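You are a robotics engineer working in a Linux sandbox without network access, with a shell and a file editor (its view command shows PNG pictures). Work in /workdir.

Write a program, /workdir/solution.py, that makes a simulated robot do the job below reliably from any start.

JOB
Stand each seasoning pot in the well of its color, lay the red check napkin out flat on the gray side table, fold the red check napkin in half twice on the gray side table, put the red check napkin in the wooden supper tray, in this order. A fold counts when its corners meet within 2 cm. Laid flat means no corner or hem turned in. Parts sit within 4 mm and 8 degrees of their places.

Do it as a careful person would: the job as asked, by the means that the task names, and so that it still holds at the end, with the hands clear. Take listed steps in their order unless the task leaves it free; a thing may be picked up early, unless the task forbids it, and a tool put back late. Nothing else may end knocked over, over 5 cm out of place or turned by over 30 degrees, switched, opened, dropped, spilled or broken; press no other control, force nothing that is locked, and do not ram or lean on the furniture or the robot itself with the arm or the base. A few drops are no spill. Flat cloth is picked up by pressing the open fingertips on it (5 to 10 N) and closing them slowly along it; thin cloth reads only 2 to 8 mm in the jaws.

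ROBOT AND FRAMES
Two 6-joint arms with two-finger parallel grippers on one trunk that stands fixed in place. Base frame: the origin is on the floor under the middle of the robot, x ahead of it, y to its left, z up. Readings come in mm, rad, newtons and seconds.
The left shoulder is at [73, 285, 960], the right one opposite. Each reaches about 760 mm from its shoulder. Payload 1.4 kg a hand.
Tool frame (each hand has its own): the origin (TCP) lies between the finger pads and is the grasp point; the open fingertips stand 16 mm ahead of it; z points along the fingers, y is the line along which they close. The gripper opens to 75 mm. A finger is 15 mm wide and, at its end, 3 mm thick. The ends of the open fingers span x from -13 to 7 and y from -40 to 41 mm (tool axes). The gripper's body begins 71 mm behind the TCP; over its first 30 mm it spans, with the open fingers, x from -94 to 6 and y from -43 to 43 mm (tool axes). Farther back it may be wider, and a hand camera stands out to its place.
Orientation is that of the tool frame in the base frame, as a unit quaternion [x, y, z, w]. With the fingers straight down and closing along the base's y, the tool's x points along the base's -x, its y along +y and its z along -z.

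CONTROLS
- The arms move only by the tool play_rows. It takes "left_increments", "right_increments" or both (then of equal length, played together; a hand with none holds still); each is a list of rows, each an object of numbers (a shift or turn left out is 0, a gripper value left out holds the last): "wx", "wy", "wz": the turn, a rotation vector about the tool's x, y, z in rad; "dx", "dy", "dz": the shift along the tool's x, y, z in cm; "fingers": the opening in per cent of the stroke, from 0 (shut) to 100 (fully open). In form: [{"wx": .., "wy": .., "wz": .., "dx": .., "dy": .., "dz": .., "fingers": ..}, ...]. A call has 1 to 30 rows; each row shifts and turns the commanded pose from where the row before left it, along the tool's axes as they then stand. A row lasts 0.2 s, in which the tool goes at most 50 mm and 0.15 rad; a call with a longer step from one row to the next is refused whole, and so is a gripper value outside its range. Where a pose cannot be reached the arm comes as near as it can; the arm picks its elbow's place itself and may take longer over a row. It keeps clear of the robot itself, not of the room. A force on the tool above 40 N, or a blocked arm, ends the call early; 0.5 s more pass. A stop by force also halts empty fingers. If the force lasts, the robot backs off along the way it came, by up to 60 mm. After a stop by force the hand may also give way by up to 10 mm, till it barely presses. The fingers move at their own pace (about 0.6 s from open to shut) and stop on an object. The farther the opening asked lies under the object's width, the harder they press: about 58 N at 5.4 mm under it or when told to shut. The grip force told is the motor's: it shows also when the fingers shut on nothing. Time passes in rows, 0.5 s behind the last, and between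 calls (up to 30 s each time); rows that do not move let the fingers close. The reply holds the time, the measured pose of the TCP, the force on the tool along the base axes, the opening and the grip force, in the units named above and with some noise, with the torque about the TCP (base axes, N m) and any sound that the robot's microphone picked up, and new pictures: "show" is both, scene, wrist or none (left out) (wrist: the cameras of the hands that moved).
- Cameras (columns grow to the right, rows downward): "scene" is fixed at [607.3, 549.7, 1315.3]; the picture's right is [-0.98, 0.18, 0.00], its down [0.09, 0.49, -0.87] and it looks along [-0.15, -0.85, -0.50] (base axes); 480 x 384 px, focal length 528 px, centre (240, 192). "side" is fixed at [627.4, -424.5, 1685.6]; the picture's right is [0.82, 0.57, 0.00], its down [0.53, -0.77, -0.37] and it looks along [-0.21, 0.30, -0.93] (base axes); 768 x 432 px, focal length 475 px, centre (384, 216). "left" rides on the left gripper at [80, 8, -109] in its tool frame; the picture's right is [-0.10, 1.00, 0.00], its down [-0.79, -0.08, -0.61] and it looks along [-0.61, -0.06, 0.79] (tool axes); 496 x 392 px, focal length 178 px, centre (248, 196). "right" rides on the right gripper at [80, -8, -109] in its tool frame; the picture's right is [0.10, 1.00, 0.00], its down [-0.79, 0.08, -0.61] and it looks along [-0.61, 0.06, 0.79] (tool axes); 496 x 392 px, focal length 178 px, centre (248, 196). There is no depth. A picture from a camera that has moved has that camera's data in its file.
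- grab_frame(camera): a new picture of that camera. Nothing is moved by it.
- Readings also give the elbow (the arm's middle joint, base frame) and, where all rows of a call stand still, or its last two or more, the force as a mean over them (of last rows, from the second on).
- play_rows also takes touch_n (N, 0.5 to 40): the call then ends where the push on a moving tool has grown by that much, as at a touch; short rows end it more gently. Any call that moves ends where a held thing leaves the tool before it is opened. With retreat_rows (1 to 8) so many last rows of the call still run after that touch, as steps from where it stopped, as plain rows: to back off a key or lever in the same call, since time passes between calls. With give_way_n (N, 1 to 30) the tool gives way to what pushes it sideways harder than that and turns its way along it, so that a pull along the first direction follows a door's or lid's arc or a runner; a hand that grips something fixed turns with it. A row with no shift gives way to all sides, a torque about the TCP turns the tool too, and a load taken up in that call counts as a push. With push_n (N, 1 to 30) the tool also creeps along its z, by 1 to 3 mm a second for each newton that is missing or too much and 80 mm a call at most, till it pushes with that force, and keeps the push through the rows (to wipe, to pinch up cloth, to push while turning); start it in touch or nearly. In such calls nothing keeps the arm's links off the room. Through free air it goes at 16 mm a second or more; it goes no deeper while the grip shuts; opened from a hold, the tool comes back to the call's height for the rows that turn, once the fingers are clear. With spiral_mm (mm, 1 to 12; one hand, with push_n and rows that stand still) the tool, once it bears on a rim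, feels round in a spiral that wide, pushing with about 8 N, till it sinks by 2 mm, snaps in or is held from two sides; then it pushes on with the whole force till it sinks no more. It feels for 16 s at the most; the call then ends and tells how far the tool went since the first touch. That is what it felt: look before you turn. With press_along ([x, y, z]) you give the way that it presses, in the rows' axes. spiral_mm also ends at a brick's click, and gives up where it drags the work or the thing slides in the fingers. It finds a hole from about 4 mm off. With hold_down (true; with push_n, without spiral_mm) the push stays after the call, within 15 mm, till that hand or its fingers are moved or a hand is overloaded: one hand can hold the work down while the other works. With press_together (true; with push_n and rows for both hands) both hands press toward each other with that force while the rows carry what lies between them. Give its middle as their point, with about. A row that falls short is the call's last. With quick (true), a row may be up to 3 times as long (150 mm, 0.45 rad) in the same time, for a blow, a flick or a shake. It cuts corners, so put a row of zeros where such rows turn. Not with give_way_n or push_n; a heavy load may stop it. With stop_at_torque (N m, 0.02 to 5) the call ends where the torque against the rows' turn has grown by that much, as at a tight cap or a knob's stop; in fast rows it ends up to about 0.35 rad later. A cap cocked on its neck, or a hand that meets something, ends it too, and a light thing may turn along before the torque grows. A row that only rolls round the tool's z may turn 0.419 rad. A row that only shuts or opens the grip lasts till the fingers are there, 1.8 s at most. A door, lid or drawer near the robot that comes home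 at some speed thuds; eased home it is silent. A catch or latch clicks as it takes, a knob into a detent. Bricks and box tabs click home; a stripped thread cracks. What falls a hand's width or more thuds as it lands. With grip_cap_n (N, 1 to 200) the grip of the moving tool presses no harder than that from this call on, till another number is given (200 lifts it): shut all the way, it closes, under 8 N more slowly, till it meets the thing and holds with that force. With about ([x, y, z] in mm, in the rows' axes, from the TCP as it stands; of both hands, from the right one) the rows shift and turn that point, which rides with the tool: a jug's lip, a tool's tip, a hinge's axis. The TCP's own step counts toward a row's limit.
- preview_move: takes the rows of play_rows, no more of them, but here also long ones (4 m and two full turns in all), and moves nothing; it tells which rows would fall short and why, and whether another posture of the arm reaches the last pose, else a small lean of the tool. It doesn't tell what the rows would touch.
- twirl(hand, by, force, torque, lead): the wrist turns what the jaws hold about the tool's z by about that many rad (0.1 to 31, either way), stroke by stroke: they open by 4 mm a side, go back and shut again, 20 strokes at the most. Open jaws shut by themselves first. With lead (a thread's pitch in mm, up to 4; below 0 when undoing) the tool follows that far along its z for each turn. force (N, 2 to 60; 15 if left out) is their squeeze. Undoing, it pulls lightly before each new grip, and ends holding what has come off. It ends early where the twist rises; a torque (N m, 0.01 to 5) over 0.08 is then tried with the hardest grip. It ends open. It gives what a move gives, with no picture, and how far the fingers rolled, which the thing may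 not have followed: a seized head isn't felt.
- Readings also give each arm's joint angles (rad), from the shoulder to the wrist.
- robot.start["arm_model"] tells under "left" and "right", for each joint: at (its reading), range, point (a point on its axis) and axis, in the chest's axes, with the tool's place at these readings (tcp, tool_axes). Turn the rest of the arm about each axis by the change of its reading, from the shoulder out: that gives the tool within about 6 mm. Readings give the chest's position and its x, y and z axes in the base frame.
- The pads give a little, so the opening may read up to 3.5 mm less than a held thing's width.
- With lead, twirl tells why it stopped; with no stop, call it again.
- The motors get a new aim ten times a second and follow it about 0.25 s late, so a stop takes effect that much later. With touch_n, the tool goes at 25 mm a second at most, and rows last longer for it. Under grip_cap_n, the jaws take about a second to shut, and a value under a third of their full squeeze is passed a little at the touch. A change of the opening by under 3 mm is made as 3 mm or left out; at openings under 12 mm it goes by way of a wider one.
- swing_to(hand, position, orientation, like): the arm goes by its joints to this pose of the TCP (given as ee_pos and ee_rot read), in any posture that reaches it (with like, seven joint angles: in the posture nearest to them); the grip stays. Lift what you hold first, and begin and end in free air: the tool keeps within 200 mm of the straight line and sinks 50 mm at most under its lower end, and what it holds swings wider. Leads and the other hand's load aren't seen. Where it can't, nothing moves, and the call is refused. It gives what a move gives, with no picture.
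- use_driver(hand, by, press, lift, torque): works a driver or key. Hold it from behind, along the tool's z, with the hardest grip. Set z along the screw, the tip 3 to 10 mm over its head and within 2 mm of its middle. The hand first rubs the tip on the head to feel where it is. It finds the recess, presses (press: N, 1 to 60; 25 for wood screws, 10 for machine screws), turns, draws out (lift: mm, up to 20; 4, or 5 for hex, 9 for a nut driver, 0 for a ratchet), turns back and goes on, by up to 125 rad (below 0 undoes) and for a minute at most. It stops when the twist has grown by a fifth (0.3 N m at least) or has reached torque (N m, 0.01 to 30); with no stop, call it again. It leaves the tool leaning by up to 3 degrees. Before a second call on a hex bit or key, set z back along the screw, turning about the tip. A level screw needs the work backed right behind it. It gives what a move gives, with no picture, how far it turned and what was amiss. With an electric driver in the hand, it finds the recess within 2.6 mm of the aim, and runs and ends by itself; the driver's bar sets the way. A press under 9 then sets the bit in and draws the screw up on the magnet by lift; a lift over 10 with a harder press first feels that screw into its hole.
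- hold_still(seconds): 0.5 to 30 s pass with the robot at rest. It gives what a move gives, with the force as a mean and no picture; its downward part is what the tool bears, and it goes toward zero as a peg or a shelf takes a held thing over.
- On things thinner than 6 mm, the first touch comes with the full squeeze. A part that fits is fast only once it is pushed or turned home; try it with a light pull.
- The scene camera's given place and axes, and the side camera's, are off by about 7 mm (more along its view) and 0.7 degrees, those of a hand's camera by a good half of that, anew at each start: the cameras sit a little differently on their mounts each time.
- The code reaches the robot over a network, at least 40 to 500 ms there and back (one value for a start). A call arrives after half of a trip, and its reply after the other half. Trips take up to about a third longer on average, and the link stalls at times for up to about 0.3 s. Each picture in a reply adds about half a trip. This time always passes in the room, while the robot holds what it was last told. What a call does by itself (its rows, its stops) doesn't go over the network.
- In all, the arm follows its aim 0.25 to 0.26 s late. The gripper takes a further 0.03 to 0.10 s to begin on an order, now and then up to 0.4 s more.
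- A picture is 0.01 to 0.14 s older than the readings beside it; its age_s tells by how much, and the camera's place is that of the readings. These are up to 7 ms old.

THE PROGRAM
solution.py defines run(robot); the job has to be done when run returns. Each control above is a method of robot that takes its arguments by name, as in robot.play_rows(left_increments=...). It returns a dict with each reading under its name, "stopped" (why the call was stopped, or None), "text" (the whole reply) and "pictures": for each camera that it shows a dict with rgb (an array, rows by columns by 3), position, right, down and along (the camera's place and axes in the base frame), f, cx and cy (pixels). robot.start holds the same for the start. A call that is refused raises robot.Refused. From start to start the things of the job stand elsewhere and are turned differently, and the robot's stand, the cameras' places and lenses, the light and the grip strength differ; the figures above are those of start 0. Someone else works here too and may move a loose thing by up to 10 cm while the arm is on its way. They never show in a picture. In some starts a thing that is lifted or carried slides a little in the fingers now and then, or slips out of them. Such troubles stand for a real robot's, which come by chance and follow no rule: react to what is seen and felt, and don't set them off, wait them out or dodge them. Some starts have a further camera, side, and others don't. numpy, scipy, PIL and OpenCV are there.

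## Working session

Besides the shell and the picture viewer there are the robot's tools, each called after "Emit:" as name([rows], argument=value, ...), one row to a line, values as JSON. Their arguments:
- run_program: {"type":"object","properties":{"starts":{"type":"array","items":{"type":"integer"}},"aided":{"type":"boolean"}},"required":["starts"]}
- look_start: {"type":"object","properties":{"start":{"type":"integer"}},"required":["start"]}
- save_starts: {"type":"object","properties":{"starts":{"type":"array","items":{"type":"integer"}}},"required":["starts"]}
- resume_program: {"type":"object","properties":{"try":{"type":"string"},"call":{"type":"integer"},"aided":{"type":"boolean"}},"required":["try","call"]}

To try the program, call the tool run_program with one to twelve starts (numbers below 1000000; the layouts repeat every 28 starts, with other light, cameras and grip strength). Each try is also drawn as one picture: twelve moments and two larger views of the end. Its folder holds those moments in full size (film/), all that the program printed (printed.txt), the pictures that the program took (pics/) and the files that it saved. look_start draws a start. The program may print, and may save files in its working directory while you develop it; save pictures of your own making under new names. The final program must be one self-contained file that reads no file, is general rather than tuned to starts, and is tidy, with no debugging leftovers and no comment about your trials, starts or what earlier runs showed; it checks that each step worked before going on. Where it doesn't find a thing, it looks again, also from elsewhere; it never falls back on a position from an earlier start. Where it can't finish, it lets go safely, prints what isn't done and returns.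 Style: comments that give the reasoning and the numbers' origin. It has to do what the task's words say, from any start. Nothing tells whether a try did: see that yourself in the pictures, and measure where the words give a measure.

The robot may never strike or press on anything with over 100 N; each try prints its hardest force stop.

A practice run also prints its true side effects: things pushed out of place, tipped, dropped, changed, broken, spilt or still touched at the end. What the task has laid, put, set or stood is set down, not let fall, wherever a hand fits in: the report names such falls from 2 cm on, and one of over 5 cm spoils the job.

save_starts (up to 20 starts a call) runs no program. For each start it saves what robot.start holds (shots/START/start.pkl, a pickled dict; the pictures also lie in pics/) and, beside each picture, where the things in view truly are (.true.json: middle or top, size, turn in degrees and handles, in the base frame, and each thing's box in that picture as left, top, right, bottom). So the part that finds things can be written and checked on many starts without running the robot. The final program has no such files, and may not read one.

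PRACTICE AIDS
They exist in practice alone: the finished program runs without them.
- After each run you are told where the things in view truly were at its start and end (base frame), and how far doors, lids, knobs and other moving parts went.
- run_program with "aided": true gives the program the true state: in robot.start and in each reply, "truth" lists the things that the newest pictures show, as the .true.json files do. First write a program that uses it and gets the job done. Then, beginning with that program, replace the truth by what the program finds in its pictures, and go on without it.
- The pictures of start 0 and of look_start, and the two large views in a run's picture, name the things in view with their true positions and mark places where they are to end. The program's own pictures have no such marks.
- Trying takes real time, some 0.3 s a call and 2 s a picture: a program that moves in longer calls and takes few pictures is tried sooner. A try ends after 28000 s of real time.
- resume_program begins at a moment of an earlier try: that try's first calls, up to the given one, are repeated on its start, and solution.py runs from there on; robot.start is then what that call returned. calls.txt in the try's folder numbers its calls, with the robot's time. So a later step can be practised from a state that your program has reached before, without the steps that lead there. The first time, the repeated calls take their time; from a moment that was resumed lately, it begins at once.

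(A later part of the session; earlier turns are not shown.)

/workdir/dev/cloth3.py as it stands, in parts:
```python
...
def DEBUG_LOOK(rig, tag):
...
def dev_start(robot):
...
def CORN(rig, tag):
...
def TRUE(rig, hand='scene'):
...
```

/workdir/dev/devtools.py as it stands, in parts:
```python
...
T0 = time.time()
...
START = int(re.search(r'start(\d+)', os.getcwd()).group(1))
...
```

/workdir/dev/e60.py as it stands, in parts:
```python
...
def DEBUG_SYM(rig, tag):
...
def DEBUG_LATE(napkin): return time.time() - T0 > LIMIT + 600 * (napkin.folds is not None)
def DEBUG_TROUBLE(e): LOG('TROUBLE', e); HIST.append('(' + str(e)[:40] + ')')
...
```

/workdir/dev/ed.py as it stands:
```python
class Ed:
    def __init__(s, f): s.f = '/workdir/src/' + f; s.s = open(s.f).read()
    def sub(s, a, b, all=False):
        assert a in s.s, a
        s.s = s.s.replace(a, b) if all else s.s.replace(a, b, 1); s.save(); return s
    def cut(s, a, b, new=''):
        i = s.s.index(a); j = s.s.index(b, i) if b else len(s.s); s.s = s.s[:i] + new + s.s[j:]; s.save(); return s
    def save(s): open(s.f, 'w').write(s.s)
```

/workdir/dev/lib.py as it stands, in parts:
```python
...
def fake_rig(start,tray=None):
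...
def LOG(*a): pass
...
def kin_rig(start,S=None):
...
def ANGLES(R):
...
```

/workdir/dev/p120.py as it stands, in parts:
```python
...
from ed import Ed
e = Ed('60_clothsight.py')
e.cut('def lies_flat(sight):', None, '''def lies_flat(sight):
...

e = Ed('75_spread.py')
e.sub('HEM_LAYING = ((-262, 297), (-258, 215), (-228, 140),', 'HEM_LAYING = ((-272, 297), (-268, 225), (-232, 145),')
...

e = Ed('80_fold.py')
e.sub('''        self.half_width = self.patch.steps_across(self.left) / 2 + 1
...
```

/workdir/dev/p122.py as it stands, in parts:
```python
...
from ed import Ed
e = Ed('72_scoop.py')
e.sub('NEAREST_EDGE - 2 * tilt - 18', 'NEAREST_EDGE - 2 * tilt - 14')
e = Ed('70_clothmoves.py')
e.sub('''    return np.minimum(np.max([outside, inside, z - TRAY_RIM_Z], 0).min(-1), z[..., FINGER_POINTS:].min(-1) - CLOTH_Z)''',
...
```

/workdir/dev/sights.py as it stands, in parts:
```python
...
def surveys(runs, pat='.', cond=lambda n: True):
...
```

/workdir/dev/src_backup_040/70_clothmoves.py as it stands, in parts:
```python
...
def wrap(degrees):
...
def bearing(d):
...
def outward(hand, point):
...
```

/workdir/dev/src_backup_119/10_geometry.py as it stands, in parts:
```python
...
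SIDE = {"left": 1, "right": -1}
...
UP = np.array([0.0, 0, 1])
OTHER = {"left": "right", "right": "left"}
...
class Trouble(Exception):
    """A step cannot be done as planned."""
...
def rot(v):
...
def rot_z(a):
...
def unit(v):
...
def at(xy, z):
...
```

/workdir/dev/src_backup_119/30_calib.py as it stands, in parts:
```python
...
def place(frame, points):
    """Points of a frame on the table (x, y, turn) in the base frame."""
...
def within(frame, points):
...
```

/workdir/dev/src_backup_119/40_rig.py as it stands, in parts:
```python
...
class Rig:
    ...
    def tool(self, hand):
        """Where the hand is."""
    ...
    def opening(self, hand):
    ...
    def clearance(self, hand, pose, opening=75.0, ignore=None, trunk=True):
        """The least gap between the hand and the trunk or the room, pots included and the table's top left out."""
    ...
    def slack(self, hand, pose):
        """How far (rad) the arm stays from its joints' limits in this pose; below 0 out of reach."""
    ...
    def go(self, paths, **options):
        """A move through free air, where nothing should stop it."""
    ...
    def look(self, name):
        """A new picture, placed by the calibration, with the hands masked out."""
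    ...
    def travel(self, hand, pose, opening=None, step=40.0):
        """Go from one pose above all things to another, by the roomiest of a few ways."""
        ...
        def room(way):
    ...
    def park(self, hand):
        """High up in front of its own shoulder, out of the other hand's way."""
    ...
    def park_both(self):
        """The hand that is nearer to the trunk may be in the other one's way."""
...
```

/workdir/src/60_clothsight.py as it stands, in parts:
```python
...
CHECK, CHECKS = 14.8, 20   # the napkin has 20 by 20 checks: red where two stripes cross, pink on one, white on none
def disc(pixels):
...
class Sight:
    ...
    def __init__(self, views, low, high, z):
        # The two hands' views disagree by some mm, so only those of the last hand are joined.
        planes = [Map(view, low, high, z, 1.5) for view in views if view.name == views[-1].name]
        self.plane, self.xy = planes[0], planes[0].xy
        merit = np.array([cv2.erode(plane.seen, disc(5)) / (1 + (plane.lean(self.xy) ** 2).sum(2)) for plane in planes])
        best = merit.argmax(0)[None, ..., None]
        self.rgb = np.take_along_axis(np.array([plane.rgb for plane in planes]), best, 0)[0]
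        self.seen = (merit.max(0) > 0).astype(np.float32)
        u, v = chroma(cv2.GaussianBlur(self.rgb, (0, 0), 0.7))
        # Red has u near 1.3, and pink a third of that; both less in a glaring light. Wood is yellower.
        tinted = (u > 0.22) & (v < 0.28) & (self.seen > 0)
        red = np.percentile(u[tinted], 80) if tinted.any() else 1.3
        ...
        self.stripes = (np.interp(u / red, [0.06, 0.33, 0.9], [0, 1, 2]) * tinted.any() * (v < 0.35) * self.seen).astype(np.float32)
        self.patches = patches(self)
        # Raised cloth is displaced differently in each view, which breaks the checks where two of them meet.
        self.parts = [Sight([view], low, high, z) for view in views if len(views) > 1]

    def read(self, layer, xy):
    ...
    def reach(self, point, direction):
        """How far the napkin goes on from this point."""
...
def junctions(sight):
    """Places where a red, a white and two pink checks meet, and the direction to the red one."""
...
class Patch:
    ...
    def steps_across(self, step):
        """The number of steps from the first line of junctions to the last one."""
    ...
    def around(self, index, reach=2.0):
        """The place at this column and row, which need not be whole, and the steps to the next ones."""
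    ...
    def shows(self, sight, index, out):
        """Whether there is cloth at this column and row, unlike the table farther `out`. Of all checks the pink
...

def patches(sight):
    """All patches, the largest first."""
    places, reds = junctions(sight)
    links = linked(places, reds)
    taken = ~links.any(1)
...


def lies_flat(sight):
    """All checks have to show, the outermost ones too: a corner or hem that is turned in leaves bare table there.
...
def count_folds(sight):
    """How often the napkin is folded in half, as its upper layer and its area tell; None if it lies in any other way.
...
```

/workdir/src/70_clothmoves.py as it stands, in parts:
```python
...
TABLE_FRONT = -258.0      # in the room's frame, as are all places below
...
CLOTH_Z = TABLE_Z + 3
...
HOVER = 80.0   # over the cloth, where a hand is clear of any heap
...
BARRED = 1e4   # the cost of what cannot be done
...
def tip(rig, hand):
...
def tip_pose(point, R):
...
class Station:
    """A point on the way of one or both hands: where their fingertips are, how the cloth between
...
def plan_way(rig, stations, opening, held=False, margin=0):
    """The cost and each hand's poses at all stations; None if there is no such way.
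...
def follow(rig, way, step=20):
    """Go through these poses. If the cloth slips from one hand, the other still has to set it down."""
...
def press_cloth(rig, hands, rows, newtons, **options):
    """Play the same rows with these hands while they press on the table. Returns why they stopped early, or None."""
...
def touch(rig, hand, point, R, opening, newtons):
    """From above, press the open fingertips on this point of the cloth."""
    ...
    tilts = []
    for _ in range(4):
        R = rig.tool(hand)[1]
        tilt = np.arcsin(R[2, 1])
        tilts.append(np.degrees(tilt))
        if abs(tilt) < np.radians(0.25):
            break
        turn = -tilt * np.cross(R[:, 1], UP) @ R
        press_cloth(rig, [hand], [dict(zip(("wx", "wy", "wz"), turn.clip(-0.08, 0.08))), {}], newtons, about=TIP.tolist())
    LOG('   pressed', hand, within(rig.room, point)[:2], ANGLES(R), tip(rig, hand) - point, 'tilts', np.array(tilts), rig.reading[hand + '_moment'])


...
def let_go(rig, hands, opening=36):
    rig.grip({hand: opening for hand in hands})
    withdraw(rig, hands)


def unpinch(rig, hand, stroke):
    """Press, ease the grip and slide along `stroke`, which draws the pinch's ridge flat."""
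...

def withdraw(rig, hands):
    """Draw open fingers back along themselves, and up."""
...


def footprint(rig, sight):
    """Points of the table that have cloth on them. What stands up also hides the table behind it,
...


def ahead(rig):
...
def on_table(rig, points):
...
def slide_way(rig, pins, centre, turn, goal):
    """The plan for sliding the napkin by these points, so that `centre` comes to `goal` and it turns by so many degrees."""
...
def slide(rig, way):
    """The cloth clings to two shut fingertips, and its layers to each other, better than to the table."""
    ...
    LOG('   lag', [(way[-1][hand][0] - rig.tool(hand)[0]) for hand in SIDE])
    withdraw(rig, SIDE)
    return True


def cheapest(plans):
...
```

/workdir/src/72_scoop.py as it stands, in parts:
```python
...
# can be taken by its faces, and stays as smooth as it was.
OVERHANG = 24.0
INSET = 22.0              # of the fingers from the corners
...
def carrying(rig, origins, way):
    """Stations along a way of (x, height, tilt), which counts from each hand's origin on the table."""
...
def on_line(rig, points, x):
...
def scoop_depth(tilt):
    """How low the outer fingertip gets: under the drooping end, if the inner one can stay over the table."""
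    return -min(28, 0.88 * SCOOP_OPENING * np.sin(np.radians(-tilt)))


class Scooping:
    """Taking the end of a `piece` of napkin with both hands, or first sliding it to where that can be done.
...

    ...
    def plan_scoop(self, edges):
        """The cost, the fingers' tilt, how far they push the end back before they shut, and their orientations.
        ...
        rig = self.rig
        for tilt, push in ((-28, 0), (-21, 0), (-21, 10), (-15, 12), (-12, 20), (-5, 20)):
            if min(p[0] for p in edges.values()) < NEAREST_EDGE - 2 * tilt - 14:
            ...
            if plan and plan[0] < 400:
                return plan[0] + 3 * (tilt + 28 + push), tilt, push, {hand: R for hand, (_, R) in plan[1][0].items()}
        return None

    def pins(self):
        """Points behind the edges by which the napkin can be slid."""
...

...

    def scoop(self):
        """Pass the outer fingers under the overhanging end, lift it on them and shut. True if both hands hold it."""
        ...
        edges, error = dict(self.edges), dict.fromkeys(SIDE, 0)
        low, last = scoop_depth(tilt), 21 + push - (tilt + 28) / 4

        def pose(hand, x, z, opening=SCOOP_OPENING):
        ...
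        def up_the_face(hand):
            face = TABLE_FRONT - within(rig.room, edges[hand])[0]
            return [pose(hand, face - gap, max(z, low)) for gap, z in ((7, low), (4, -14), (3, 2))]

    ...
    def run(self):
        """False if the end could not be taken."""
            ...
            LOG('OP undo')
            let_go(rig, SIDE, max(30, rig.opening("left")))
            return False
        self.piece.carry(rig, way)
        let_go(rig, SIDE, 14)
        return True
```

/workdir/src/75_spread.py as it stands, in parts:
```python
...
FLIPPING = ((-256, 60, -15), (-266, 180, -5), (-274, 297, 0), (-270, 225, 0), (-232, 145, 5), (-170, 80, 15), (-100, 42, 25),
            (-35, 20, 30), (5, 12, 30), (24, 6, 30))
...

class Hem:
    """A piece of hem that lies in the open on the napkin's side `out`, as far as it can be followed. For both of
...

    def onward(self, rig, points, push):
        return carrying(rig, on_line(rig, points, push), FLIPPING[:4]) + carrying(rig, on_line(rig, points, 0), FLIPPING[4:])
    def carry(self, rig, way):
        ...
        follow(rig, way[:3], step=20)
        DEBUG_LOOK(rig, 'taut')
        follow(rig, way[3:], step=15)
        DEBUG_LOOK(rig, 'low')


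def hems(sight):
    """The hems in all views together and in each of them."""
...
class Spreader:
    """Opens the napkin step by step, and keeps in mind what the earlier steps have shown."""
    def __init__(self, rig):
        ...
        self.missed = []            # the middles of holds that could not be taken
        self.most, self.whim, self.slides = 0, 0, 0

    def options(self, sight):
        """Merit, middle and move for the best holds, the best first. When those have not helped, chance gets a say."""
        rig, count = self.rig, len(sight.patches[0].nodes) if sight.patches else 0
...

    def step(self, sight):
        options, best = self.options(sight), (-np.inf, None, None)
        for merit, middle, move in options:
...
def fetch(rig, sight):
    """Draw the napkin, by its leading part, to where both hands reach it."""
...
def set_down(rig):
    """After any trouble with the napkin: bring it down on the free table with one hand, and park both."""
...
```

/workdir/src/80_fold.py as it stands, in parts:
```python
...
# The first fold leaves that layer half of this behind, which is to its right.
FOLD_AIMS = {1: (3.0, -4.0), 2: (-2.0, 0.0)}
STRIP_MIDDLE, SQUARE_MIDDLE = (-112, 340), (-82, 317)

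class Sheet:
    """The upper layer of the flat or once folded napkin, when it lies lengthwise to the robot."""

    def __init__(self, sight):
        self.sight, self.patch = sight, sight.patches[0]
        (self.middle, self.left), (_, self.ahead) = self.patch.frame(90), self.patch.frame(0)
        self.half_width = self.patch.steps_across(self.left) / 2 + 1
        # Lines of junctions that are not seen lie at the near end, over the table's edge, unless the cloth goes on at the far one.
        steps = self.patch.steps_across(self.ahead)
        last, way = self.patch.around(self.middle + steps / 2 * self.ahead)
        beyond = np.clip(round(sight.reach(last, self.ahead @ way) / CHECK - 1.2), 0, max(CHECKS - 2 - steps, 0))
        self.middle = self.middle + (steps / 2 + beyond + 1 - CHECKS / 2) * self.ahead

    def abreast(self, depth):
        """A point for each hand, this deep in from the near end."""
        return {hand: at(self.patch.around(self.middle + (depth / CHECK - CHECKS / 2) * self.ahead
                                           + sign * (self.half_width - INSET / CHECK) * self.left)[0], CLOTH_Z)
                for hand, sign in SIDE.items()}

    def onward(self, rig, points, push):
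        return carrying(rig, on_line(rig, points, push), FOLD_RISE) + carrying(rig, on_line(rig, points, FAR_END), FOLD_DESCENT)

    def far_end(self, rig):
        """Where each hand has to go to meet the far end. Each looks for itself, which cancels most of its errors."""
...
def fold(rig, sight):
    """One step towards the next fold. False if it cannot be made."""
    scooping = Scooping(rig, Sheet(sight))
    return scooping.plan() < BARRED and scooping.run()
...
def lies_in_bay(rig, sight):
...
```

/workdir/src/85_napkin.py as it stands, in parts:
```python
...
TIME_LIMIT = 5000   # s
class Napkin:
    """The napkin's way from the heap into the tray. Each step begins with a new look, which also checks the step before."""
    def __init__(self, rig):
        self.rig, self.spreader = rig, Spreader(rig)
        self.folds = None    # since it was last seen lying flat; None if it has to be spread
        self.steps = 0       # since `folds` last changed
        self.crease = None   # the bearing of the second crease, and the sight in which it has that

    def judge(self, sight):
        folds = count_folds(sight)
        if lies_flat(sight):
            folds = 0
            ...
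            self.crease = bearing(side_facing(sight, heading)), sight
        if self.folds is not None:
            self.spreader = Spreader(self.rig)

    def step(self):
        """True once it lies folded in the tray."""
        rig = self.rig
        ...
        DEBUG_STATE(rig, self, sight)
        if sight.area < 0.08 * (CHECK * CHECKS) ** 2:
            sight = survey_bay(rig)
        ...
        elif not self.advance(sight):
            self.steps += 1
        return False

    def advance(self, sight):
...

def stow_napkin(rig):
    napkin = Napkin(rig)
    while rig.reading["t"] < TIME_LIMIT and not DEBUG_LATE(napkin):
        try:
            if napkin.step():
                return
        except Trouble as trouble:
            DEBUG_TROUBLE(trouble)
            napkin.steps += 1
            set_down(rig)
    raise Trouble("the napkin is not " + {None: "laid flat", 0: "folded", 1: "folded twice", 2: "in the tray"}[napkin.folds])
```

```bash
cd /workdir; cp -r src dev/src_backup_123; cat > dev/x1.py <<'E'
from ed import Ed
e=Ed('60_clothsight.py')
e.sub('''        self.patches = patches(self)
''','''        places, reds = junctions(self)
        self.patches, self.checked = patches(self, places, reds), len(places) > 5   # wood may be as red, but has no checks
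''').sub('''def patches(sight):
    """All patches, the largest first."""
    places, reds = junctions(sight)
''','''def patches(sight, places, reds):
    """All patches, the largest first."""
''')

e=Ed('70_clothmoves.py')
e.sub('''        R = rig.tool(hand)[1]
        tilt = np.arcsin(R[2, 1])
        tilts.append(np.degrees(tilt))
        if abs(tilt) < np.radians(0.25):
            break
        turn = -tilt * np.cross(R[:, 1], UP) @ R
''','''        now = rig.tool(hand)[1]
        tilt = now[2, 1] - R[2, 1]
        tilts.append(np.degrees(tilt))
        if abs(tilt) < np.radians(0.25):
            break
        turn = -tilt * np.cross(now[:, 1], UP) @ now
''')
e.cut('def withdraw(rig, hands):','def footprint','''def withdraw(rig, hands, opening=None):
    """Draw the fingers back along themselves, and up. On the way up they may open further, to shed cloth that clings."""
    for hand in hands:
        p, R = rig.tool(hand)
        wide = max(opening or 0, rig.opening(hand))
        ways = [[(first, R), (at(first - back * outward(hand, p), max(first[2], 835)), R)]
                for first in (p - 25 * R[:, 2] + 10 * UP, p + 30 * UP) for back in (0, 25, 60, -25)]
        way = max(ways, key=lambda way: min(min(rig.slack(hand, pose), rig.clearance(hand, pose, wide) / 30, 0.1) for pose in way))
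        rig.go({hand: way[:1]}, step=20)
        rig.go({hand: way[1:]}, step=15, opening=opening and min(wide, 75))


def sweep(rig, pin, out):
    """One fingertip pins the napkin here. The other is a little higher, and sweeps `out` over it as the hand opens."""
    frame = rot_z(np.radians(bearing(out) - 90))
    way = cheapest(plan_way(rig, [Station({hand: pin + s * out}, frame, 100, {hand: HOVER * UP}) for s in (6, 37)], 75) for hand in SIDE)
    if not way or not len(on_table(rig, pin[None, :2])):
        return
    (hand, (_, R)), = way[0].items()
    tilt = DEBUG_PICK(rig, [3, 1])
    R = rot(np.radians(tilt) * np.cross(out, UP)) @ R
    rig.park(OTHER[hand])
    rig.travel(hand, tip_pose(pin + 6 * out + HOVER * UP, R), opening=12)
    touch(rig, hand, pin + 6 * out, R, 12, 5)
    press_cloth(rig, [hand], [{"fingers": mm / 0.75, "dy": 0.35 * np.sign(out @ R[:, 1])} for mm in range(19, 76, 7)], 5)
    LOG('   swept', hand, ANGLES(R), tip(rig, hand) - pin - 37 * out, np.degrees(rig.tool(hand)[1][2, 1] * np.sign(out @ R[:, 1])))
    withdraw(rig, [hand])


''')
e.sub('''    withdraw(rig, hands)


def unpinch''','''    withdraw(rig, hands, 65)


def unpinch''')

e=Ed('72_scoop.py')
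e.sub('OVERHANG = 24.0','OVERHANG = 18.0          # a longer end droops too steeply')
e.sub('((-28, 0), (-21, 0), (-21, 10),','((-36, 0), (-28, 0), (-25, 0), (-21, 0), (-21, 10),')
e.sub('3 * (tilt + 28 + push)','3 * (max(tilt + 28, 0) + push)').sub('(tilt + 28) / 4','max(tilt + 28, 0) / 4')
e.sub('-min(28, ','-min(30, ')
e.cut('    def pins(self):','    def scoop(self):','''    def pins(self, depths):
        """Points at one of these depths behind the edges by which the napkin can be slid, or None."""
        sight, chord = self.piece.sight, unit(self.edges["left"] - self.edges["right"])
        inner, pins = cv2.erode(sight.cloth, disc(13)), {}
        for hand, sign in SIDE.items():
            points = [self.piece.abreast(depth)[hand] - sign * more * chord for depth in depths for more in (0, 15, 30)]
            pins[hand] = next((p for p in points if sight.read(inner, p[None])[0] > 0.5 and len(on_table(self.rig, p[None, :2]))), None)
        return None if any(pin is None for pin in pins.values()) else pins

    def plan_return(self):
        """The way that draws the end back onto the table, which also straightens it. Cloth can be pulled, but not pushed."""
        middle = sum(self.edges.values()) / 2
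        pins = filter(None, (self.pins(depths) for depths in ((240, 200, 160, 120, 80), (160, 120, 80))))
        return cheapest(slide_way(self.rig, points, middle, 0, middle + 45 * ahead(self.rig)) for points in pins)

    def plan(self):
        """Plan the next step, and return its cost."""
        rig, edges = self.rig, self.edges
        short = [within(rig.room, p)[0] - self.x for p in edges.values()]
        if -10 < min(short) and max(short) < 7:
            self.scooping = self.plan_scoop(edges)
            if self.scooping:
                return self.scooping[0] / 3
        if max(short) < 12:   # so short a slide would only take up the slack
            self.sliding = self.plan_return()
            return 140 if self.sliding else BARRED
        chord, pins, best = edges["left"] - edges["right"], self.pins((60, 80, 45)), BARRED
        width, turn = np.linalg.norm(chord), wrap(bearing(ahead(rig)) + 90 - bearing(chord))
        if abs(turn) > 55 or not pins:
            return BARRED
        for y in (313, 335, 352) if width > 180 else (300, 340, 380):
            goals = {hand: place(rig.room, [self.x, y + sign * width / 2, CLOTH_Z]) for hand, sign in SIDE.items()}
            sliding = slide_way(rig, pins, sum(edges.values()) / 2, turn, sum(goals.values()) / 2)
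            scooping = sliding and self.plan_scoop(goals)
            if scooping and sliding[0] + scooping[0] < best:
                best, self.sliding = sliding[0] + scooping[0], sliding[1]
        return best / 3 + 80 + 0.6 * abs(turn) if self.sliding else BARRED

''')
e.sub('''            return [pose(hand, face - gap, max(z, low)) for gap, z in ((7, low), (4, -14), (3, 2))]''',
'''            # The end clings to the finger. Pushed in while it is low, it would be turned under.
            return [pose(hand, min(face - gap, most), max(z, low)) for gap, most, z in ((5, 14, low), (4, 14, -10), (3, 18, 2))]''')
e.sub('''            let_go(rig, SIDE, max(30, rig.opening("left")))
            return False''','''            let_go(rig, SIDE, max(30, rig.opening("left")))
            rig.park_both()
            way = self.plan_return()
            if way:
                slide(rig, way)
            return False''')
e.cut('class Scooping:','class Scooping:','''class Sheet:
    """The upper layer of the open or once folded napkin, when it lies lengthwise to the robot."""

    def __init__(self, rig, sight):
        self.sight, self.patch = sight, sight.patches[0]
        (self.middle, self.left), (_, self.ahead) = self.patch.frame(90), self.patch.frame(0)
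        self.half_width = self.patch.steps_across(self.left) / 2 + 1
        self.insets = dict.fromkeys(SIDE, INSET)
        # Lines of junctions that are not seen lie at the near end only if the cloth goes on there, and need not overhang too far.
        steps = self.patch.steps_across(self.ahead)
        first, way = self.patch.around(self.middle - steps / 2 * self.ahead)
        beyond = min(sight.reach(first, -self.ahead @ way) + 2, within(rig.room, at(first, 0))[0] - TABLE_FRONT + OVERHANG)
        lost = np.clip(round(beyond / CHECK - 1), 0, max(CHECKS - 2 - steps, 0))
        self.middle = self.middle + (CHECKS / 2 - steps / 2 - 1 - lost) * self.ahead

    def abreast(self, depth):
        """A point for each hand, this deep in from the near end."""
        return {hand: at(self.patch.around(self.middle + (depth / CHECK - CHECKS / 2) * self.ahead
                                           + sign * (self.half_width - self.insets[hand] / CHECK) * self.left)[0], CLOTH_Z)
                for hand, sign in SIDE.items()}


''')

e=Ed('80_fold.py')
e.cut('class Sheet:','    def onward(','''class Folding(Sheet):
    """A sheet whose near end is to be laid on its far one."""

''').sub('Scooping(rig, Sheet(sight))','Scooping(rig, Folding(rig, sight))')
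e.sub('{1: (3.0, -4.0), 2: (-2.0, 0.0)}','{1: (6.0, -3.0), 2: (2.0, 6.0)}')

e=Ed('75_spread.py')
e.cut('    def onward(self, rig, points, push):','def hems(sight):','''
class OpenSheet(Sheet, Flipping):
    """The napkin when it lies open but for its corners."""

    def __init__(self, rig, sight):
        super().__init__(rig, sight)
        for hand, sign in SIDE.items():
            missing = min(self.missing(sign * self.left, -self.ahead))
            self.insets[hand] += CHECK * min(missing, 4) * (missing > 1)

    def missing(self, side, end):
        """How many checks do not show at the corner in these directions, along its end and along its side."""
        corner = self.middle + (self.half_width - 0.5) * side + (CHECKS - 1) / 2 * end
        return [next((k for k in range(CHECKS) if self.patch.shows(self.sight, corner - k * along, out)), CHECKS)
                for along, out in ((side, end), (end, side))]

    def smooth(self, rig):
        """Sweep out all corners, for one that only stands up cannot be told from above."""
        for side, end in ((self.left, -self.ahead), (self.left, self.ahead), (-self.left, self.ahead), (-self.left, -self.ahead)):
            a, b = CHECK * (np.array(self.missing(side, end)) + 0.5)
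            corner, steps = self.patch.around(self.middle + CHECKS / 2 * (side + end))
            out, flap = unit(at((side / a + end / b) @ steps, 0)), 2 * a * b / np.hypot(a, b)
            DEBUG_CORNER(rig, corner, a, b)
            for depth in [flap + 15] * int(53 < flap < 125) + [68] * int(flap < 125):
                sweep(rig, at(corner, CLOTH_Z) - depth * out, out)
            DEBUG_CORNER(rig, corner)


''')
e.sub('class Hem:','''class Flipping:
    """What is done with a hem that is held by its faces."""

    def onward(self, rig, points, push):
        return carrying(rig, on_line(rig, points, push), FLIPPING[:4]) + carrying(rig, on_line(rig, points, 0), FLIPPING[4:])

    def carry(self, rig, way):
        """Lift the napkin until it hangs before the table, and lay it down the other way up."""
        follow(rig, way[:3], step=20)
        follow(rig, way[3:], step=15)
        DEBUG_SYM(rig, 'laid')


class Hem(Flipping):''')
e.sub('''        self.most, self.whim, self.slides = 0, 0, 0
''','''        self.most, self.whim, self.slides = 0, 0, 0
        self.smoothed = False       # since it was last lifted
        self.patience = 9           # for the steps of `finish` in a row
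''')
e.sub('''    def step(self, sight):
        options,''','''    def finish(self, sheet):
        """Corners that are turned in on top can be swept open, and turning the napkin over brings the others
        to the top. False if neither can be done."""
        smooth, self.smoothed = not self.smoothed and sheet.half_width == CHECKS / 2, True
        self.patience -= 1
        if smooth:
            LOG('OP smooth')
            sheet.smooth(self.rig)
            return True
        scooping = Scooping(self.rig, sheet)
        if scooping.plan() >= BARRED:
            return False
        self.smoothed = not scooping.scooping
        scooping.run()
        return True

    def step(self, sight):
        if count_folds(sight) == 0 and self.patience > 0 and self.finish(OpenSheet(self.rig, sight)):
            return
        self.smoothed, self.patience = False, 9
        options,''')
e.sub("            withdraw(rig, SIDE)\n        else:","            withdraw(rig, SIDE, 65)\n        else:")
e.sub("        DEBUG_LOOK(rig, 'taut')\n","").sub("        DEBUG_LOOK(rig, 'low')\n","")

e=Ed('85_napkin.py')
e.sub("        if lies_flat(sight):","        if self.spreader.smoothed and lies_flat(sight):")
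e.sub("        if sight.area < 0.08 * (CHECK * CHECKS) ** 2:","        if not sight.checked or sight.area < 0.08 * (CHECK * CHECKS) ** 2:")
e.sub('''            self.folds = None
            fetch(rig, sight)
            return False''','''            self.folds = None
            if not (sight.checked and fetch(rig, sight)):
                raise Trouble("the napkin is not to be seen, or out of reach")
            return False''')
e.sub('''            self.steps += 1
        return False''','''            self.steps += 1
            self.folds = self.folds or None   # a missed hem may have been turned in
        return False''')
e.cut('def stow_napkin',None,'''def stow_napkin(rig):
    napkin, troubles = Napkin(rig), 0
    while rig.reading["t"] < TIME_LIMIT and troubles < 5 and not DEBUG_LATE(napkin):
        try:
            if napkin.step():
                return
            troubles = max(troubles - 0.5, 0)
        except Trouble as trouble:
            DEBUG_TROUBLE(trouble)
            troubles += 1
            napkin.steps += 1
            set_down(rig)
    raise Trouble("the napkin is not " + {None: "laid flat", 0: "folded", 1: "folded twice", 2: "in the tray"}[napkin.folds])
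''')
E
cd dev && python3 x1.py && cat t73.py && cat sights.py cached.py | head -60
```

```text
from sights import *
import lib,time
def DEBUG_STATE(*a): pass
def DEBUG_JUDGED(*a): pass
lib.DEBUG_STATE=lib.DEBUG_JUDGED=DEBUG_STATE
lib.LOG=lambda *a: print(*a) if a[0].startswith(('OP','   opt')) else 0
for w in sys.argv[1:]:
  r,op,what=w.split(':')
  for tag,S,nn in list(surveys([r],op+'$'))[:1]:
    rig=kin_rig(int(r.split('start')[1]),S); print('==',tag,what,nn['lies_open'],rig.room[:2].round()); t=time.time()
    try:
        if what=='peel': P=Peeling(rig,S); c=P.plan(); print(c, c<BARRED and ([[ANGLES(p[h][1]) for h in p] for p in P.way[:2]], P.run()))
        elif what=='fetch': print(fetch(rig,S))
        elif what=='bay': B=survey_bay(rig); print(B.area, lies_in_bay(rig,B), fetch(rig,B))
        else:
            N=Napkin(rig); N.folds=None if what=='n' else int(what); lib.survey_cloth=lambda rig:S
            print(N.step(),N.folds,N.crease and N.crease[0]); 
    except Trouble as e: print('TROUBLE',e)
    print(round(time.time()-t,1))
# sights(runs, pattern): yields (tag, Sight, truth, tray) of logged surveys
from lib import *
import os
def surveys(runs, pat='.', cond=lambda n: True):
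    for d in sum([sorted(glob.glob(f'/workdir/runs/{r}*')) for r in runs], []):
        if not os.path.exists(d + '/log.txt'): continue
        for l in open(d + '/log.txt'):
            m = re.match(r'NAP (\S+) view (\d+)', l)
            if not m or not re.search(pat, m.group(1)): continue
            n = int(m.group(2)); fs = [g for k in range(n - 3, n + 1) for g in glob.glob(f'{d}/views/{k:03d}_[rl]*.pkl')]
            if len(fs) < 4 or 'left' not in fs[0] or any('left' in f for f in fs[1:]): continue
            last = load_view(fs[-1]); nn = last.truth.get('red check napkin')
            if not nn or not cond(nn): continue
            vs = [load_view(f) for f in fs[:-1]] + [last]; t = last.d['tray']
            S = Sight(vs, place(t, [-310, 100, 0]), place(t, [WALLS[0], 520, 0]), CLOTH_Z - 1); S.tray = t; S.views = vs
            yield os.path.basename(d).replace('_start', '_') + ' ' + m.group(1), S, nn
from lib import *
def cached(kind):
    for tag,d,n in pickle.load(open(f'/workdir/cache/{kind}.pkl','rb')):
        S=Sight.__new__(Sight); S.__dict__.update(d); P=Map.__new__(Map); P.__dict__.update(d['plane']); S.plane=P; S.patches=patches(S)
        yield tag,S,n
def crop(S,n,half,scale=2):
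    c=S.points.mean(0); X,Y=np.meshgrid(np.arange(c[0]+half,c[0]-half,-1.5/scale),np.arange(c[1]+half,c[1]-half,-1.5/scale),indexing='ij')
    im=bgr(S.read(S.rgb,np.stack([X,Y],-1))*200/np.percentile(S.rgb[...,0][S.cloth>0],95)).copy()
    m=(S.read(S.cloth,np.stack([X,Y],-1))>.5).astype(np.uint8); im[cv2.morphologyEx(m,cv2.MORPH_GRADIENT,np.ones((2,2),np.uint8))>0]=(255,120,0)
    px=lambda p:(int((c[1]+half-p[1])*scale/1.5),int((c[0]+half-p[0])*scale/1.5))
    for p,_ in (S.patches[0].nodes.values() if S.patches else []): cv2.circle(im,px(p),1,(0,0,0),-1)
    for p in n['own_corners']: cv2.circle(im,px(np.add(p,[3,-2,0])),2,(0,255,0),-1)
    return im
def gaps(n):
    c=np.array(n['own_corners'],float); return np.sort(np.linalg.norm(c[:,None]-c[None],axis=2)[np.triu_indices(4,1)])
```

```bash
cd /workdir/dev; cat > x2.py <<'E'
from ed import Ed
e=Ed('85_napkin.py')
e.sub('''        if self.folds is not None:
            self.spreader = Spreader(self.rig)
''','''        if self.folds is not None:
            self.spreader.smoothed = False
        if self.folds:
            self.spreader = Spreader(self.rig)
''')
e.sub('''            self.folds = self.folds or None   # a missed hem may have been turned in
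''','''            self.spreader.patience -= 2
            self.folds = self.folds or None   # a missed hem may have been turned in
''')
E
python3 x2.py; cat >> lib.py <<'E'
def DEBUG_PICK(rig, l): return l[0]
def DEBUG_CORNER(*a): pass
E
sed -i 's/S.patches=patches(S)/S.patches=patches(S,*junctions(S))/' cached.py
cat > t79.py <<'E'
from sights import *
for tag,S,nn in surveys(['123','119'],'op[0-2]$'): print(tag[4:],len(junctions(S)[0]),end='; ')
print()
for tag,S,nn in surveys(['123_start142','123_start144'],'op(4|5|6|8|9|12|15|20)$'): print(tag[4:],len(junctions(S)[0]),round(S.area/296**2,2),nn['centre'][2],end='; ')
E
python3 t79.py; python3 t73.py 123_start140:op9:n 123_start140:op10:n 123_start150:op13:n 123_start149:op7:n 123_start151:op12:0 123_start148:op15:1 123_start148:op14:1 123_start143:op16:1 123_start148:op11:0
```

```text
140 op0 68; 140 op1 74; 140 op2 84; 141 op0 68; 141 op1 140; 141 op2 346; 142 op0 64; 142 op1 74; 142 op2 114; 143 op0 56; 143 op1 74; 143 op2 90; 144 op0 79; 144 op1 179; 144 op2 345; 145 op0 72; 145 op1 72; 145 op2 164; 146 op0 62; 146 op1 93; 146 op2 200; 147 op0 77; 147 op1 104; 147 op2 125; 148 op0 72; 148 op1 66; 148 op2 75; 149 op0 77; 149 op1 142; 149 op2 353; 150 op0 81; 150 op1 106; 150 op2 109; 151 op0 73; 151 op1 147; 124 op0 71; 124 op1 63; 124 op2 142; 125 op0 78; 125 op1 75; 125 op2 84; 126 op0 75; 126 op2 170; 127 op0 73; 127 op1 70; 127 op2 112; 128 op0 65; 128 op1 115; 128 op2 320; 129 op0 64; 129 op1 186; 129 op2 359; 130 op0 50; 130 op1 142; 130 op2 354; 131 op0 74; 131 op1 109; 131 op2 135; 132 op0 66; 132 op1 138; 133 op0 71; 133 op1 109; 133 op2 324; 134 op0 73; 134 op1 108; 134 op2 127; 137 op0 63; 137 op1 153; 137 op2 172; 
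142 op4 4 0.04 13.0; 142 op5 5 0.04 13.0; 142 op6 4 0.04 13.0; 142 op8 4 0.04 13.0; 142 op9 4 0.04 13.0; 142 op12 5 0.04 13.0; 142 op15 3 0.08 13.0; 142 op20 3 0.07 13.0; 144 op4 369 0.99 741.0; 144 op5 363 0.98 740.0; 144 op6 1 0.01 13.0; 144 op8 0 0.09 13.0; 144 op12 0 0.08 13.0; 144 op15 1 0.11 13.0; 144 op20 1 0.11 13.0; == 123_140 op9 n 0.97 [ 583. -381.]
OP smooth
False None None
0.8
== 123_140 op10 n 0.98 [ 583. -381.]
OP smooth
False None None
0.8
== 123_150 op13 n 0.92 [ 532. -433.]
OP smooth
False None None
1.3
== 123_149 op7 n 0.93 [ 532. -483.]
OP smooth
False None None
1.0
== 123_151 op12 0 0.96 [ 535. -379.]
OP scoopFolding [[-270.0, 436.0], [-270.0, 188.0]] (21, (-28, 0), [(-89, 39, 28), (91, 28, -28)])
False 0 None
2.0
== 123_148 op15 1 0.46 [ 583. -384.]
OP slide [[-268.0, 433.0], [-273.0, 330.0]] None
False 1 None
0.5
== 123_148 op14 1 0.48 [ 583. -384.]
OP slide [[-287.0, 430.0], [-282.0, 328.0]] None
False 1 None
0.5
== 123_143 op16 1 0.49 [ 531. -334.]
OP scoopFolding [[-278.0, 392.0], [-275.0, 292.0]] (41, (-28, 0), [(-91, 44, 28), (89, 44, -28)])
False 1 None
1.9
== 123_148 op11 0 0.96 [ 583. -384.]
OP scoopFolding [[-281.0, 461.0], [-279.0, 213.0]] (19, (-36, 0), [(-91, 41, 36), (89, 36, -36)])
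False 0 None
1.9
```

```bash
cd /workdir/dev; cat > x3.py <<'E'
from ed import Ed
e=Ed('72_scoop.py')
e.cut("        # Lines of junctions that are not seen lie at the near end only","        self.middle = self.middle + (CHECKS",'''        # Lines of junctions may be lost at either end. On the table the near end shows how far the cloth goes on.
        # Over the edge it droops out of sight, and is taken to overhang about as it should.
        steps = self.patch.steps_across(self.ahead)
        (first, way), (last, _) = (self.patch.around(self.middle + sign * steps / 2 * self.ahead) for sign in (-1, 1))
        way, inside = self.ahead @ way, within(rig.room, at(first, 0))[0] - TABLE_FRONT
        beyond = sight.reach(first, -way) if inside > 25 else inside + OVERHANG + 4 * (sight.reach(last, way) < 21)
        lost = np.clip(round(beyond / CHECK - 1), 0, max(CHECKS - 2 - steps, 0))
''')
Ed('60_clothsight.py').sub('len(places) > 5   # wood may be as red, but has no checks','len(places) > 20   # a heap has 50 junctions; reddish wood has up to 5')
E
python3 x3.py; cat > t80.py <<'E'
from sights import *
def cond(n):
    c=np.array(n['own_corners']); return n['lies_open']>.85 or .44<n['lies_open']<.53
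for tag,S,nn in surveys(['123','119_start12'],'op',cond):
    f=count_folds(S)
    if f not in (0,1): continue
    rig=fake_rig(int(tag.split()[0][4:]),S.tray); sh=Sheet(rig,S); st=sh.patch.steps_across(sh.ahead)
    if st<13 or st>=18: continue
    c=within(rig.room,np.array(nn['own_corners'],float)+[3,0,0]); c=c[np.argsort(c[:,0])]
    e=[within(rig.room,p)[0] for p in sh.abreast(0).values()]
    arc=[x if x>-258 or z>738 else -258-np.hypot(x+258,z-742)*1.08 for x,y,z in c[:2]]
    print(tag,f,st,np.round(e),'true',np.round(arc),'far-296',np.round(c[2:,0]-296))
E
python3 t80.py
```

```text
123_141 op4 0 17 [-290. -277.] true [-287. -283.] far-296 [-313. -287.]
123_141 op7 0 17 [-288. -287.] true [-284. -281.] far-296 [-318. -284.]
123_141 op10 0 17 [-274. -273.] true [-285. -285.] far-296 [-315. -298.]
123_141 op11 0 16 [-280. -280.] true [-293. -291.] far-296 [-323. -305.]
123_141 op13 0 17 [-281. -288.] true [-284. -284.] far-296 [-317. -293.]
123_141 op14 0 16 [-282. -277.] true [-295. -288.] far-296 [-324. -303.]
123_141 op19 0 17 [-272. -280.] true [-286. -273.] far-296 [-311. -286.]
123_141 op20 0 17 [-269. -284.] true [-282. -276.] far-296 [-319. -283.]
123_141 op21 0 17 [-270. -284.] true [-283. -276.] far-296 [-319. -283.]
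123_141 op22 0 17 [-270. -283.] true [-283. -276.] far-296 [-319. -283.]
123_141 op23 0 17 [-270. -284.] true [-283. -276.] far-296 [-319. -283.]
123_141 op24 0 17 [-269. -283.] true [-283. -276.] far-296 [-319. -283.]
123_141 op25 0 17 [-269. -282.] true [-283. -276.] far-296 [-319. -283.]
123_143 op16 1 17 [-278. -275.] true [-285. -295.] far-296 [-298. -295.]
123_143 op17 1 17 [-276. -270.] true [-281. -293.] far-296 [-298. -295.]
123_143 op18 1 17 [-275. -276.] true [-281. -290.] far-296 [-298. -296.]
123_143 op19 1 17 [-275. -271.] true [-281. -290.] far-296 [-298. -296.]
123_143 op20 1 17 [-275. -276.] true [-281. -289.] far-296 [-298. -296.]
123_143 op21 1 17 [-276. -271.] true [-284. -290.] far-296 [-298. -296.]
123_143 op22 1 17 [-276. -276.] true [-283. -290.] far-296 [-298. -296.]
123_147 op9 0 17 [-287. -280.] true [-287. -208.] far-296 [-296. -282.]
123_147 op10 0 17 [-289. -281.] true [-287. -210.] far-296 [-298. -282.]
123_147 op11 0 17 [-287. -281.] true [-286. -210.] far-296 [-298. -282.]
123_147 op16 0 17 [-288. -284.] true [-284. -212.] far-296 [-292. -283.]
123_147 op17 0 17 [-276. -269.] true [-286. -214.] far-296 [-296. -283.]
123_147 op23 0 17 [-272. -270.] true [-282. -214.] far-296 [-293. -286.]
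123_148 op15 1 16 [-282. -287.] true [-299. -310.] far-296 [-313. -304.]
123_148 op17 1 17 [-278. -275.] true [-296. -307.] far-296 [-309. -300.]
123_148 op18 1 17 [-275. -273.] true [-295. -305.] far-296 [-309. -300.]
123_150 op8 0 17 [-277. -282.] true [-271. -277.] far-296 [-283. -282.]
123_151 op11 0 17 [-286. -285.] true [-284. -283.] far-296 [-285. -283.]
123_151 op12 0 17 [-286. -285.] true [-283. -283.] far-296 [-285. -283.]
123_151 op13 0 17 [-286. -285.] true [-284. -283.] far-296 [-285. -283.]
123_151 op14 0 17 [-286. -285.] true [-283. -282.] far-296 [-285. -283.]
123_151 op15 0 17 [-286. -285.] true [-283. -282.] far-296 [-285. -283.]
123_151 op16 0 17 [-285. -284.] true [-283. -282.] far-296 [-285. -283.]
123_151 op17 0 16 [-271. -286.] true [-301. -290.] far-296 [-306. -285.]
123_151 op19 0 17 [-286. -285.] true [-285. -284.] far-296 [-284. -279.]
123_151 op20 0 17 [-286. -285.] true [-285. -283.] far-296 [-284. -279.]
123_151 op21 0 17 [-285. -285.] true [-285. -282.] far-296 [-284. -279.]
123_151 op22 0 17 [-285. -285.] true [-285. -283.] far-296 [-284. -279.]
123_151 op23 0 17 [-284. -285.] true [-285. -282.] far-296 [-284. -279.]
123_151 op24 0 17 [-285. -285.] true [-285. -284.] far-296 [-284. -279.]
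119_126 op20 1 17 [-278. -278.] true [-294. -275.] far-296 [-294. -284.]
119_126 op22 1 17 [-280. -287.] true [-280. -297.] far-296 [-295. -286.]
119_126 op24 1 17 [-286. -287.] true [-277. -296.] far-296 [-295. -286.]
119_126 op26 1 17 [-285. -287.] true [-277. -295.] far-296 [-295. -286.]
119_126 op28 1 16 [-280. -286.] true [-277. -295.] far-296 [-295. -286.]
119_126 op29 1 16 [-276. -278.] true [-289. -306.] far-296 [-302. -293.]
119_126 op31 1 16 [-274. -278.] true [-288. -307.] far-296 [-302. -293.]
119_126 op33 1 16 [-275. -279.] true [-287. -307.] far-296 [-302. -293.]
119_126 op35 1 16 [-275. -279.] true [-288. -307.] far-296 [-302. -293.]
119_126 op37 1 16 [-275. -279.] true [-288. -307.] far-296 [-302. -293.]
119_126 op39 1 16 [-275. -280.] true [-287. -307.] far-296 [-302. -293.]
119_126 op41 1 16 [-275. -280.] true [-287. -307.] far-296 [-302. -293.]
119_126 op43 1 16 [-274. -280.] true [-287. -307.] far-296 [-302. -293.]
119_126 op45 1 16 [-274. -279.] true [-287. -307.] far-296 [-302. -293.]
119_126 op47 1 16 [-275. -280.] true [-287. -307.] far-296 [-302. -293.]
119_126 op49 1 16 [-274. -280.] true [-287. -307.] far-296 [-302. -293.]
119_126 op51 1 16 [-275. -280.] true [-287. -307.] far-296 [-302. -293.]
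119_126 op53 1 16 [-275. -280.] true [-287. -307.] far-296 [-302. -293.]
119_126 op55 1 16 [-275. -280.] true [-287. -307.] far-296 [-302. -293.]
119_126 op57 1 16 [-274. -280.] true [-287. -307.] far-296 [-302. -293.]
119_126 op59 1 16 [-274. -280.] true [-287. -307.] far-296 [-302. -293.]
119_126 op61 1 16 [-273. -279.] true [-287. -307.] far-296 [-302. -293.]
119_126 op63 1 16 [-274. -280.] true [-287. -307.] far-296 [-302. -293.]
119_129 op8 1 17 [-284. -280.] true [-292. -283.] far-296 [-296. -296.]
119_129 op10 1 17 [-292. -288.] true [-296. -266.] far-296 [-298. -297.]
119_129 op12 1 17 [-281. -275.] true [-297. -295.] far-296 [-301. -300.]
119_129 op13 1 17 [-290. -279.] true [-292. -292.] far-296 [-301. -300.]
119_129 op15 1 17 [-281. -277.] true [-296. -295.] far-296 [-303. -302.]
119_129 op16 1 17 [-276. -264.] true [-292. -292.] far-296 [-302. -302.]
```

```bash
cd /workdir/dev; python3 - <<'E'
from ed import Ed
Ed('72_scoop.py').sub('OVERHANG + 4 * (sight','OVERHANG + 10 * (sight').sub("# Over the edge it droops out of sight, and is taken to overhang about as it should.","# Over the edge it droops out of sight, and is taken to overhang as it should, or more if nothing is lost at the far end.")
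E
cat > e61.py <<'E'


LIMIT = 2200
HIST = []
def DEBUG_PICK(rig, l):
    if not hasattr(rig, 'pick'): rig.pick = 0
    return l[(rig.pick + START) % len(l)]
def DEBUG_CORNER(rig, corner, a=None, b=None):
    c = TRUE(rig) + [3, -2, 0]; k = np.linalg.norm(c[:, :2] - corner, axis=1).argmin()
    if a is not None: rig.pick = getattr(rig, 'pick', 0) + (k == 0)
    LOG('   corner', k, 'before' if a else 'after', within(rig.room, at(corner, 0))[:2].round(), 'in', round(np.linalg.norm(c[k, :2] - corner)), 'z', round(c[k, 2] - 740), 'diag', round(418 - np.linalg.norm(c[k, :2] - c[k - 2, :2])), 'opp', c[k - 2, :2].round(), (round(a), round(b)) if a else ('tilt', DEBUG_PICK(rig, [3, 1])))
def DEBUG_SYM(rig, tag):
    if tag == 'up': return
    c = within(rig.room, TRUE(rig) + [3, 0, 0]) - [0, 0, 740]
    LOG('  ', tag, 'w', rig.opening('left'), rig.opening('right'), 'tips', *[within(rig.room, tip(rig, h)) - [0, 0, 740] for h in SIDE], c.round().astype(int).tolist())
    if tag in ('down', 'shut'): rig.look('left'); rig.look('right')
def DEBUG_STATE(rig, napkin, sight, tag=None):
    rig.corners = None; d = CORN(rig, tag or 'op%d' % len(HIST))
    if tag: HIST.append(f'BAY{d} {count_folds(sight)} {lies_in_bay(rig, sight) if sight.area else None}')
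def DEBUG_JUDGED(rig, napkin, sight):
    c = rig.corners; f = napkin.folds
    if c is None: HIST.append('?'); return
    d = np.sort(np.linalg.norm(c[:, None] - c[None], axis=2)[np.triu_indices(4, 1)])
    kind, value = {None: ('open', rig.open), 0: ('flat', d[0]), 1: ('strip', d[1]), 2: ('square', d[5])}[f]
    HIST.append(f'{kind[:2]}{value:.0f}' if f is not None else str(value)); LOG('STATE', kind, value, [len(p.nodes) for p in sight.patches][:3], 'folds', count_folds(sight), 'area', round(sight.area / 296 ** 2, 2), 'steps', napkin.steps, napkin.crease and round(napkin.crease[0]))
def DEBUG_LATE(napkin): return time.time() - T0 > LIMIT + 700 * (napkin.folds is not None)
def DEBUG_TROUBLE(e): LOG('TROUBLE', e); HIST.append('(' + str(e)[:30] + ')')
def run(robot):
    rig = dev_start(robot)
    try: stow_napkin(rig); HIST.append('DONE')
    except Trouble as e: HIST.append('END ' + str(e))
    print(*HIST)
E
cat > t81.py <<'E'
from sights import *
import lib,time
lib.DEBUG_STATE=lib.DEBUG_JUDGED=lambda *a:0
lib.LOG=lambda *a: print(*a) if a[0].startswith(('OP','   swept')) else 0
for w in sys.argv[1:]:
  r,op=w.split(':')
  for tag,S,nn in list(surveys([r],op+'$'))[:1]:
    rig=kin_rig(int(r.split('start')[1]),S); print('==',tag,nn['lies_open'],rig.room[:2].round())
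    N=Napkin(rig); lib.survey_cloth=lambda rig:S; sh=OpenSheet(rig,S); print(sh.insets,[sh.missing(a*sh.left,b*sh.ahead) for a in (1,-1) for b in (-1,1)])
    try:
        N.step(); N.step()
    except Trouble as e: print('TROUBLE',e)
E
python3 t81.py 123_start140:op9 123_start140:op10 123_start150:op13 123_start149:op7 123_start146:op11 123_start141:op17 2>&1 | cut -c1-150; python3 t73.py 123_start143:op16:1
```

```text
== 123_140 op9 0.97 [ 583. -381.]
{'left': 22.0, 'right': 22.0} [[2, 0], [0, 0], [0, 0], [0, 0]]
OP smooth
   swept left (-106, 12, -3) [-0.66 -1.    6.18] 2.9430308301203385
   swept right (44, 28, -3) [0.69 0.06 7.08] 2.8900819354032876
   swept right (-45, 12, -3) [-1.3   0.74  5.02] 2.9622392705307012
OP slide [[-243.0, 484.0], [-245.0, 226.0]] None
== 123_140 op10 0.98 [ 583. -381.]
{'left': 22.0, 'right': 22.0} [[1, 0], [0, 0], [0, 0], [0, 0]]
OP smooth
   swept left (-97, 12, -3) [-2.22 -8.89  6.27] 2.8010413444424147
   swept right (42, 20, -3) [ 0.12 -0.14  7.13] 2.8786249868067033
   swept right (133, 12, 3) [-1.97  1.05  5.55] 2.9953586461482136
OP scoopOpenSheet [[-275.0, 498.0], [-280.0, 242.0]] (63, (-36, 0), [(-90, 36, 36), (90, 38, -36)])
== 123_150 op13 0.92 [ 532. -433.]
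{'left': 22.0, 'right': 22.0} [[1, 1], [4, 5], [1, 1], [0, 0]]
OP smooth
   swept left (-137, 12, -3) [-0.17  0.57  5.18] 2.959540373345949
   swept left (-39, 20, 3) [ 1.34 -1.41  5.48] 2.807941591569233
   swept left (-24, 21, 3) [-5.35  3.21  5.18] 2.7303975507666842
   swept right (48, 12, -3) [ 1.48 -0.93  5.74] 3.200479602076944
   swept right (-44, 12, -3) [ 0.38 -1.43  8.5 ] 3.1005511689785696
OP scoopOpenSheet [[-276.0, 464.0], [-277.0, 212.0]] (68, (-28, 0), [(-90, 44, 28), (90, 28, -28)])
== 123_149 op7 0.93 [ 532. -483.]
{'left': 22.0, 'right': 22.0} [[0, 0], [4, 0], [0, 0], [0, 0]]
OP smooth
   swept left (-131, 12, -3) [-1.78 -1.56  9.5 ] 3.0146607295355747
   swept right (87, 45, -3) [ 1.51 -5.25  9.29] 2.798564370314079
   swept right (54, 12, -3) [0.68 1.27 8.31] 2.803708080003289
   swept right (-44, 12, -3) [-0.43  0.61  4.2 ] 2.876692304923814
OP slide [[-280.0, 468.0], [-264.0, 221.0]] None
== 123_146 op11 0.98 [ 482. -334.]
{'left': 22.0, 'right': 22.0} [[0, 0], [0, 0], [0, 0], [0, 0]]
OP smooth
   swept left (-137, 20, -3) [-1.93 -0.93  5.67] 2.981388658584748
   swept left (-43, 12, 3) [-0.46  0.12  6.68] 2.8096394615721687
   swept right (42, 12, -3) [ 1.2  -0.18  7.13] 3.066451976260072
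   swept right (132, 20, 3) [-0.93  0.16  6.91] 2.986327850009529
OP slide [[-262.0, 439.0], [-263.0, 186.0]] None
== 123_141 op17 0.95 [ 534. -333.]
{'left': 22.0, 'right': 51.6} [[0, 0], [0, 0], [2, 2], [1, 1]]
OP smooth
   swept left (42, 12, 3) [1.1  1.74 5.07] 3.0059454481879913
   swept left (-45, 20, 3) [ 2.33 -2.55  7.53] 2.801616773425891
   swept right (43, 20, -3) [0.99 0.08 7.45] 2.972797435992444
   swept left (-42, 12, -3) [-0.48  0.84  7.08] 2.8135574818770626
OP slide [[-237.0, 442.0], [-233.0, 216.0]] None
== 123_143 op16 1 0.49 [ 531. -334.]
OP slide [[-293.0, 391.0], [-291.0, 291.0]] None
False 1 None
0.5
```

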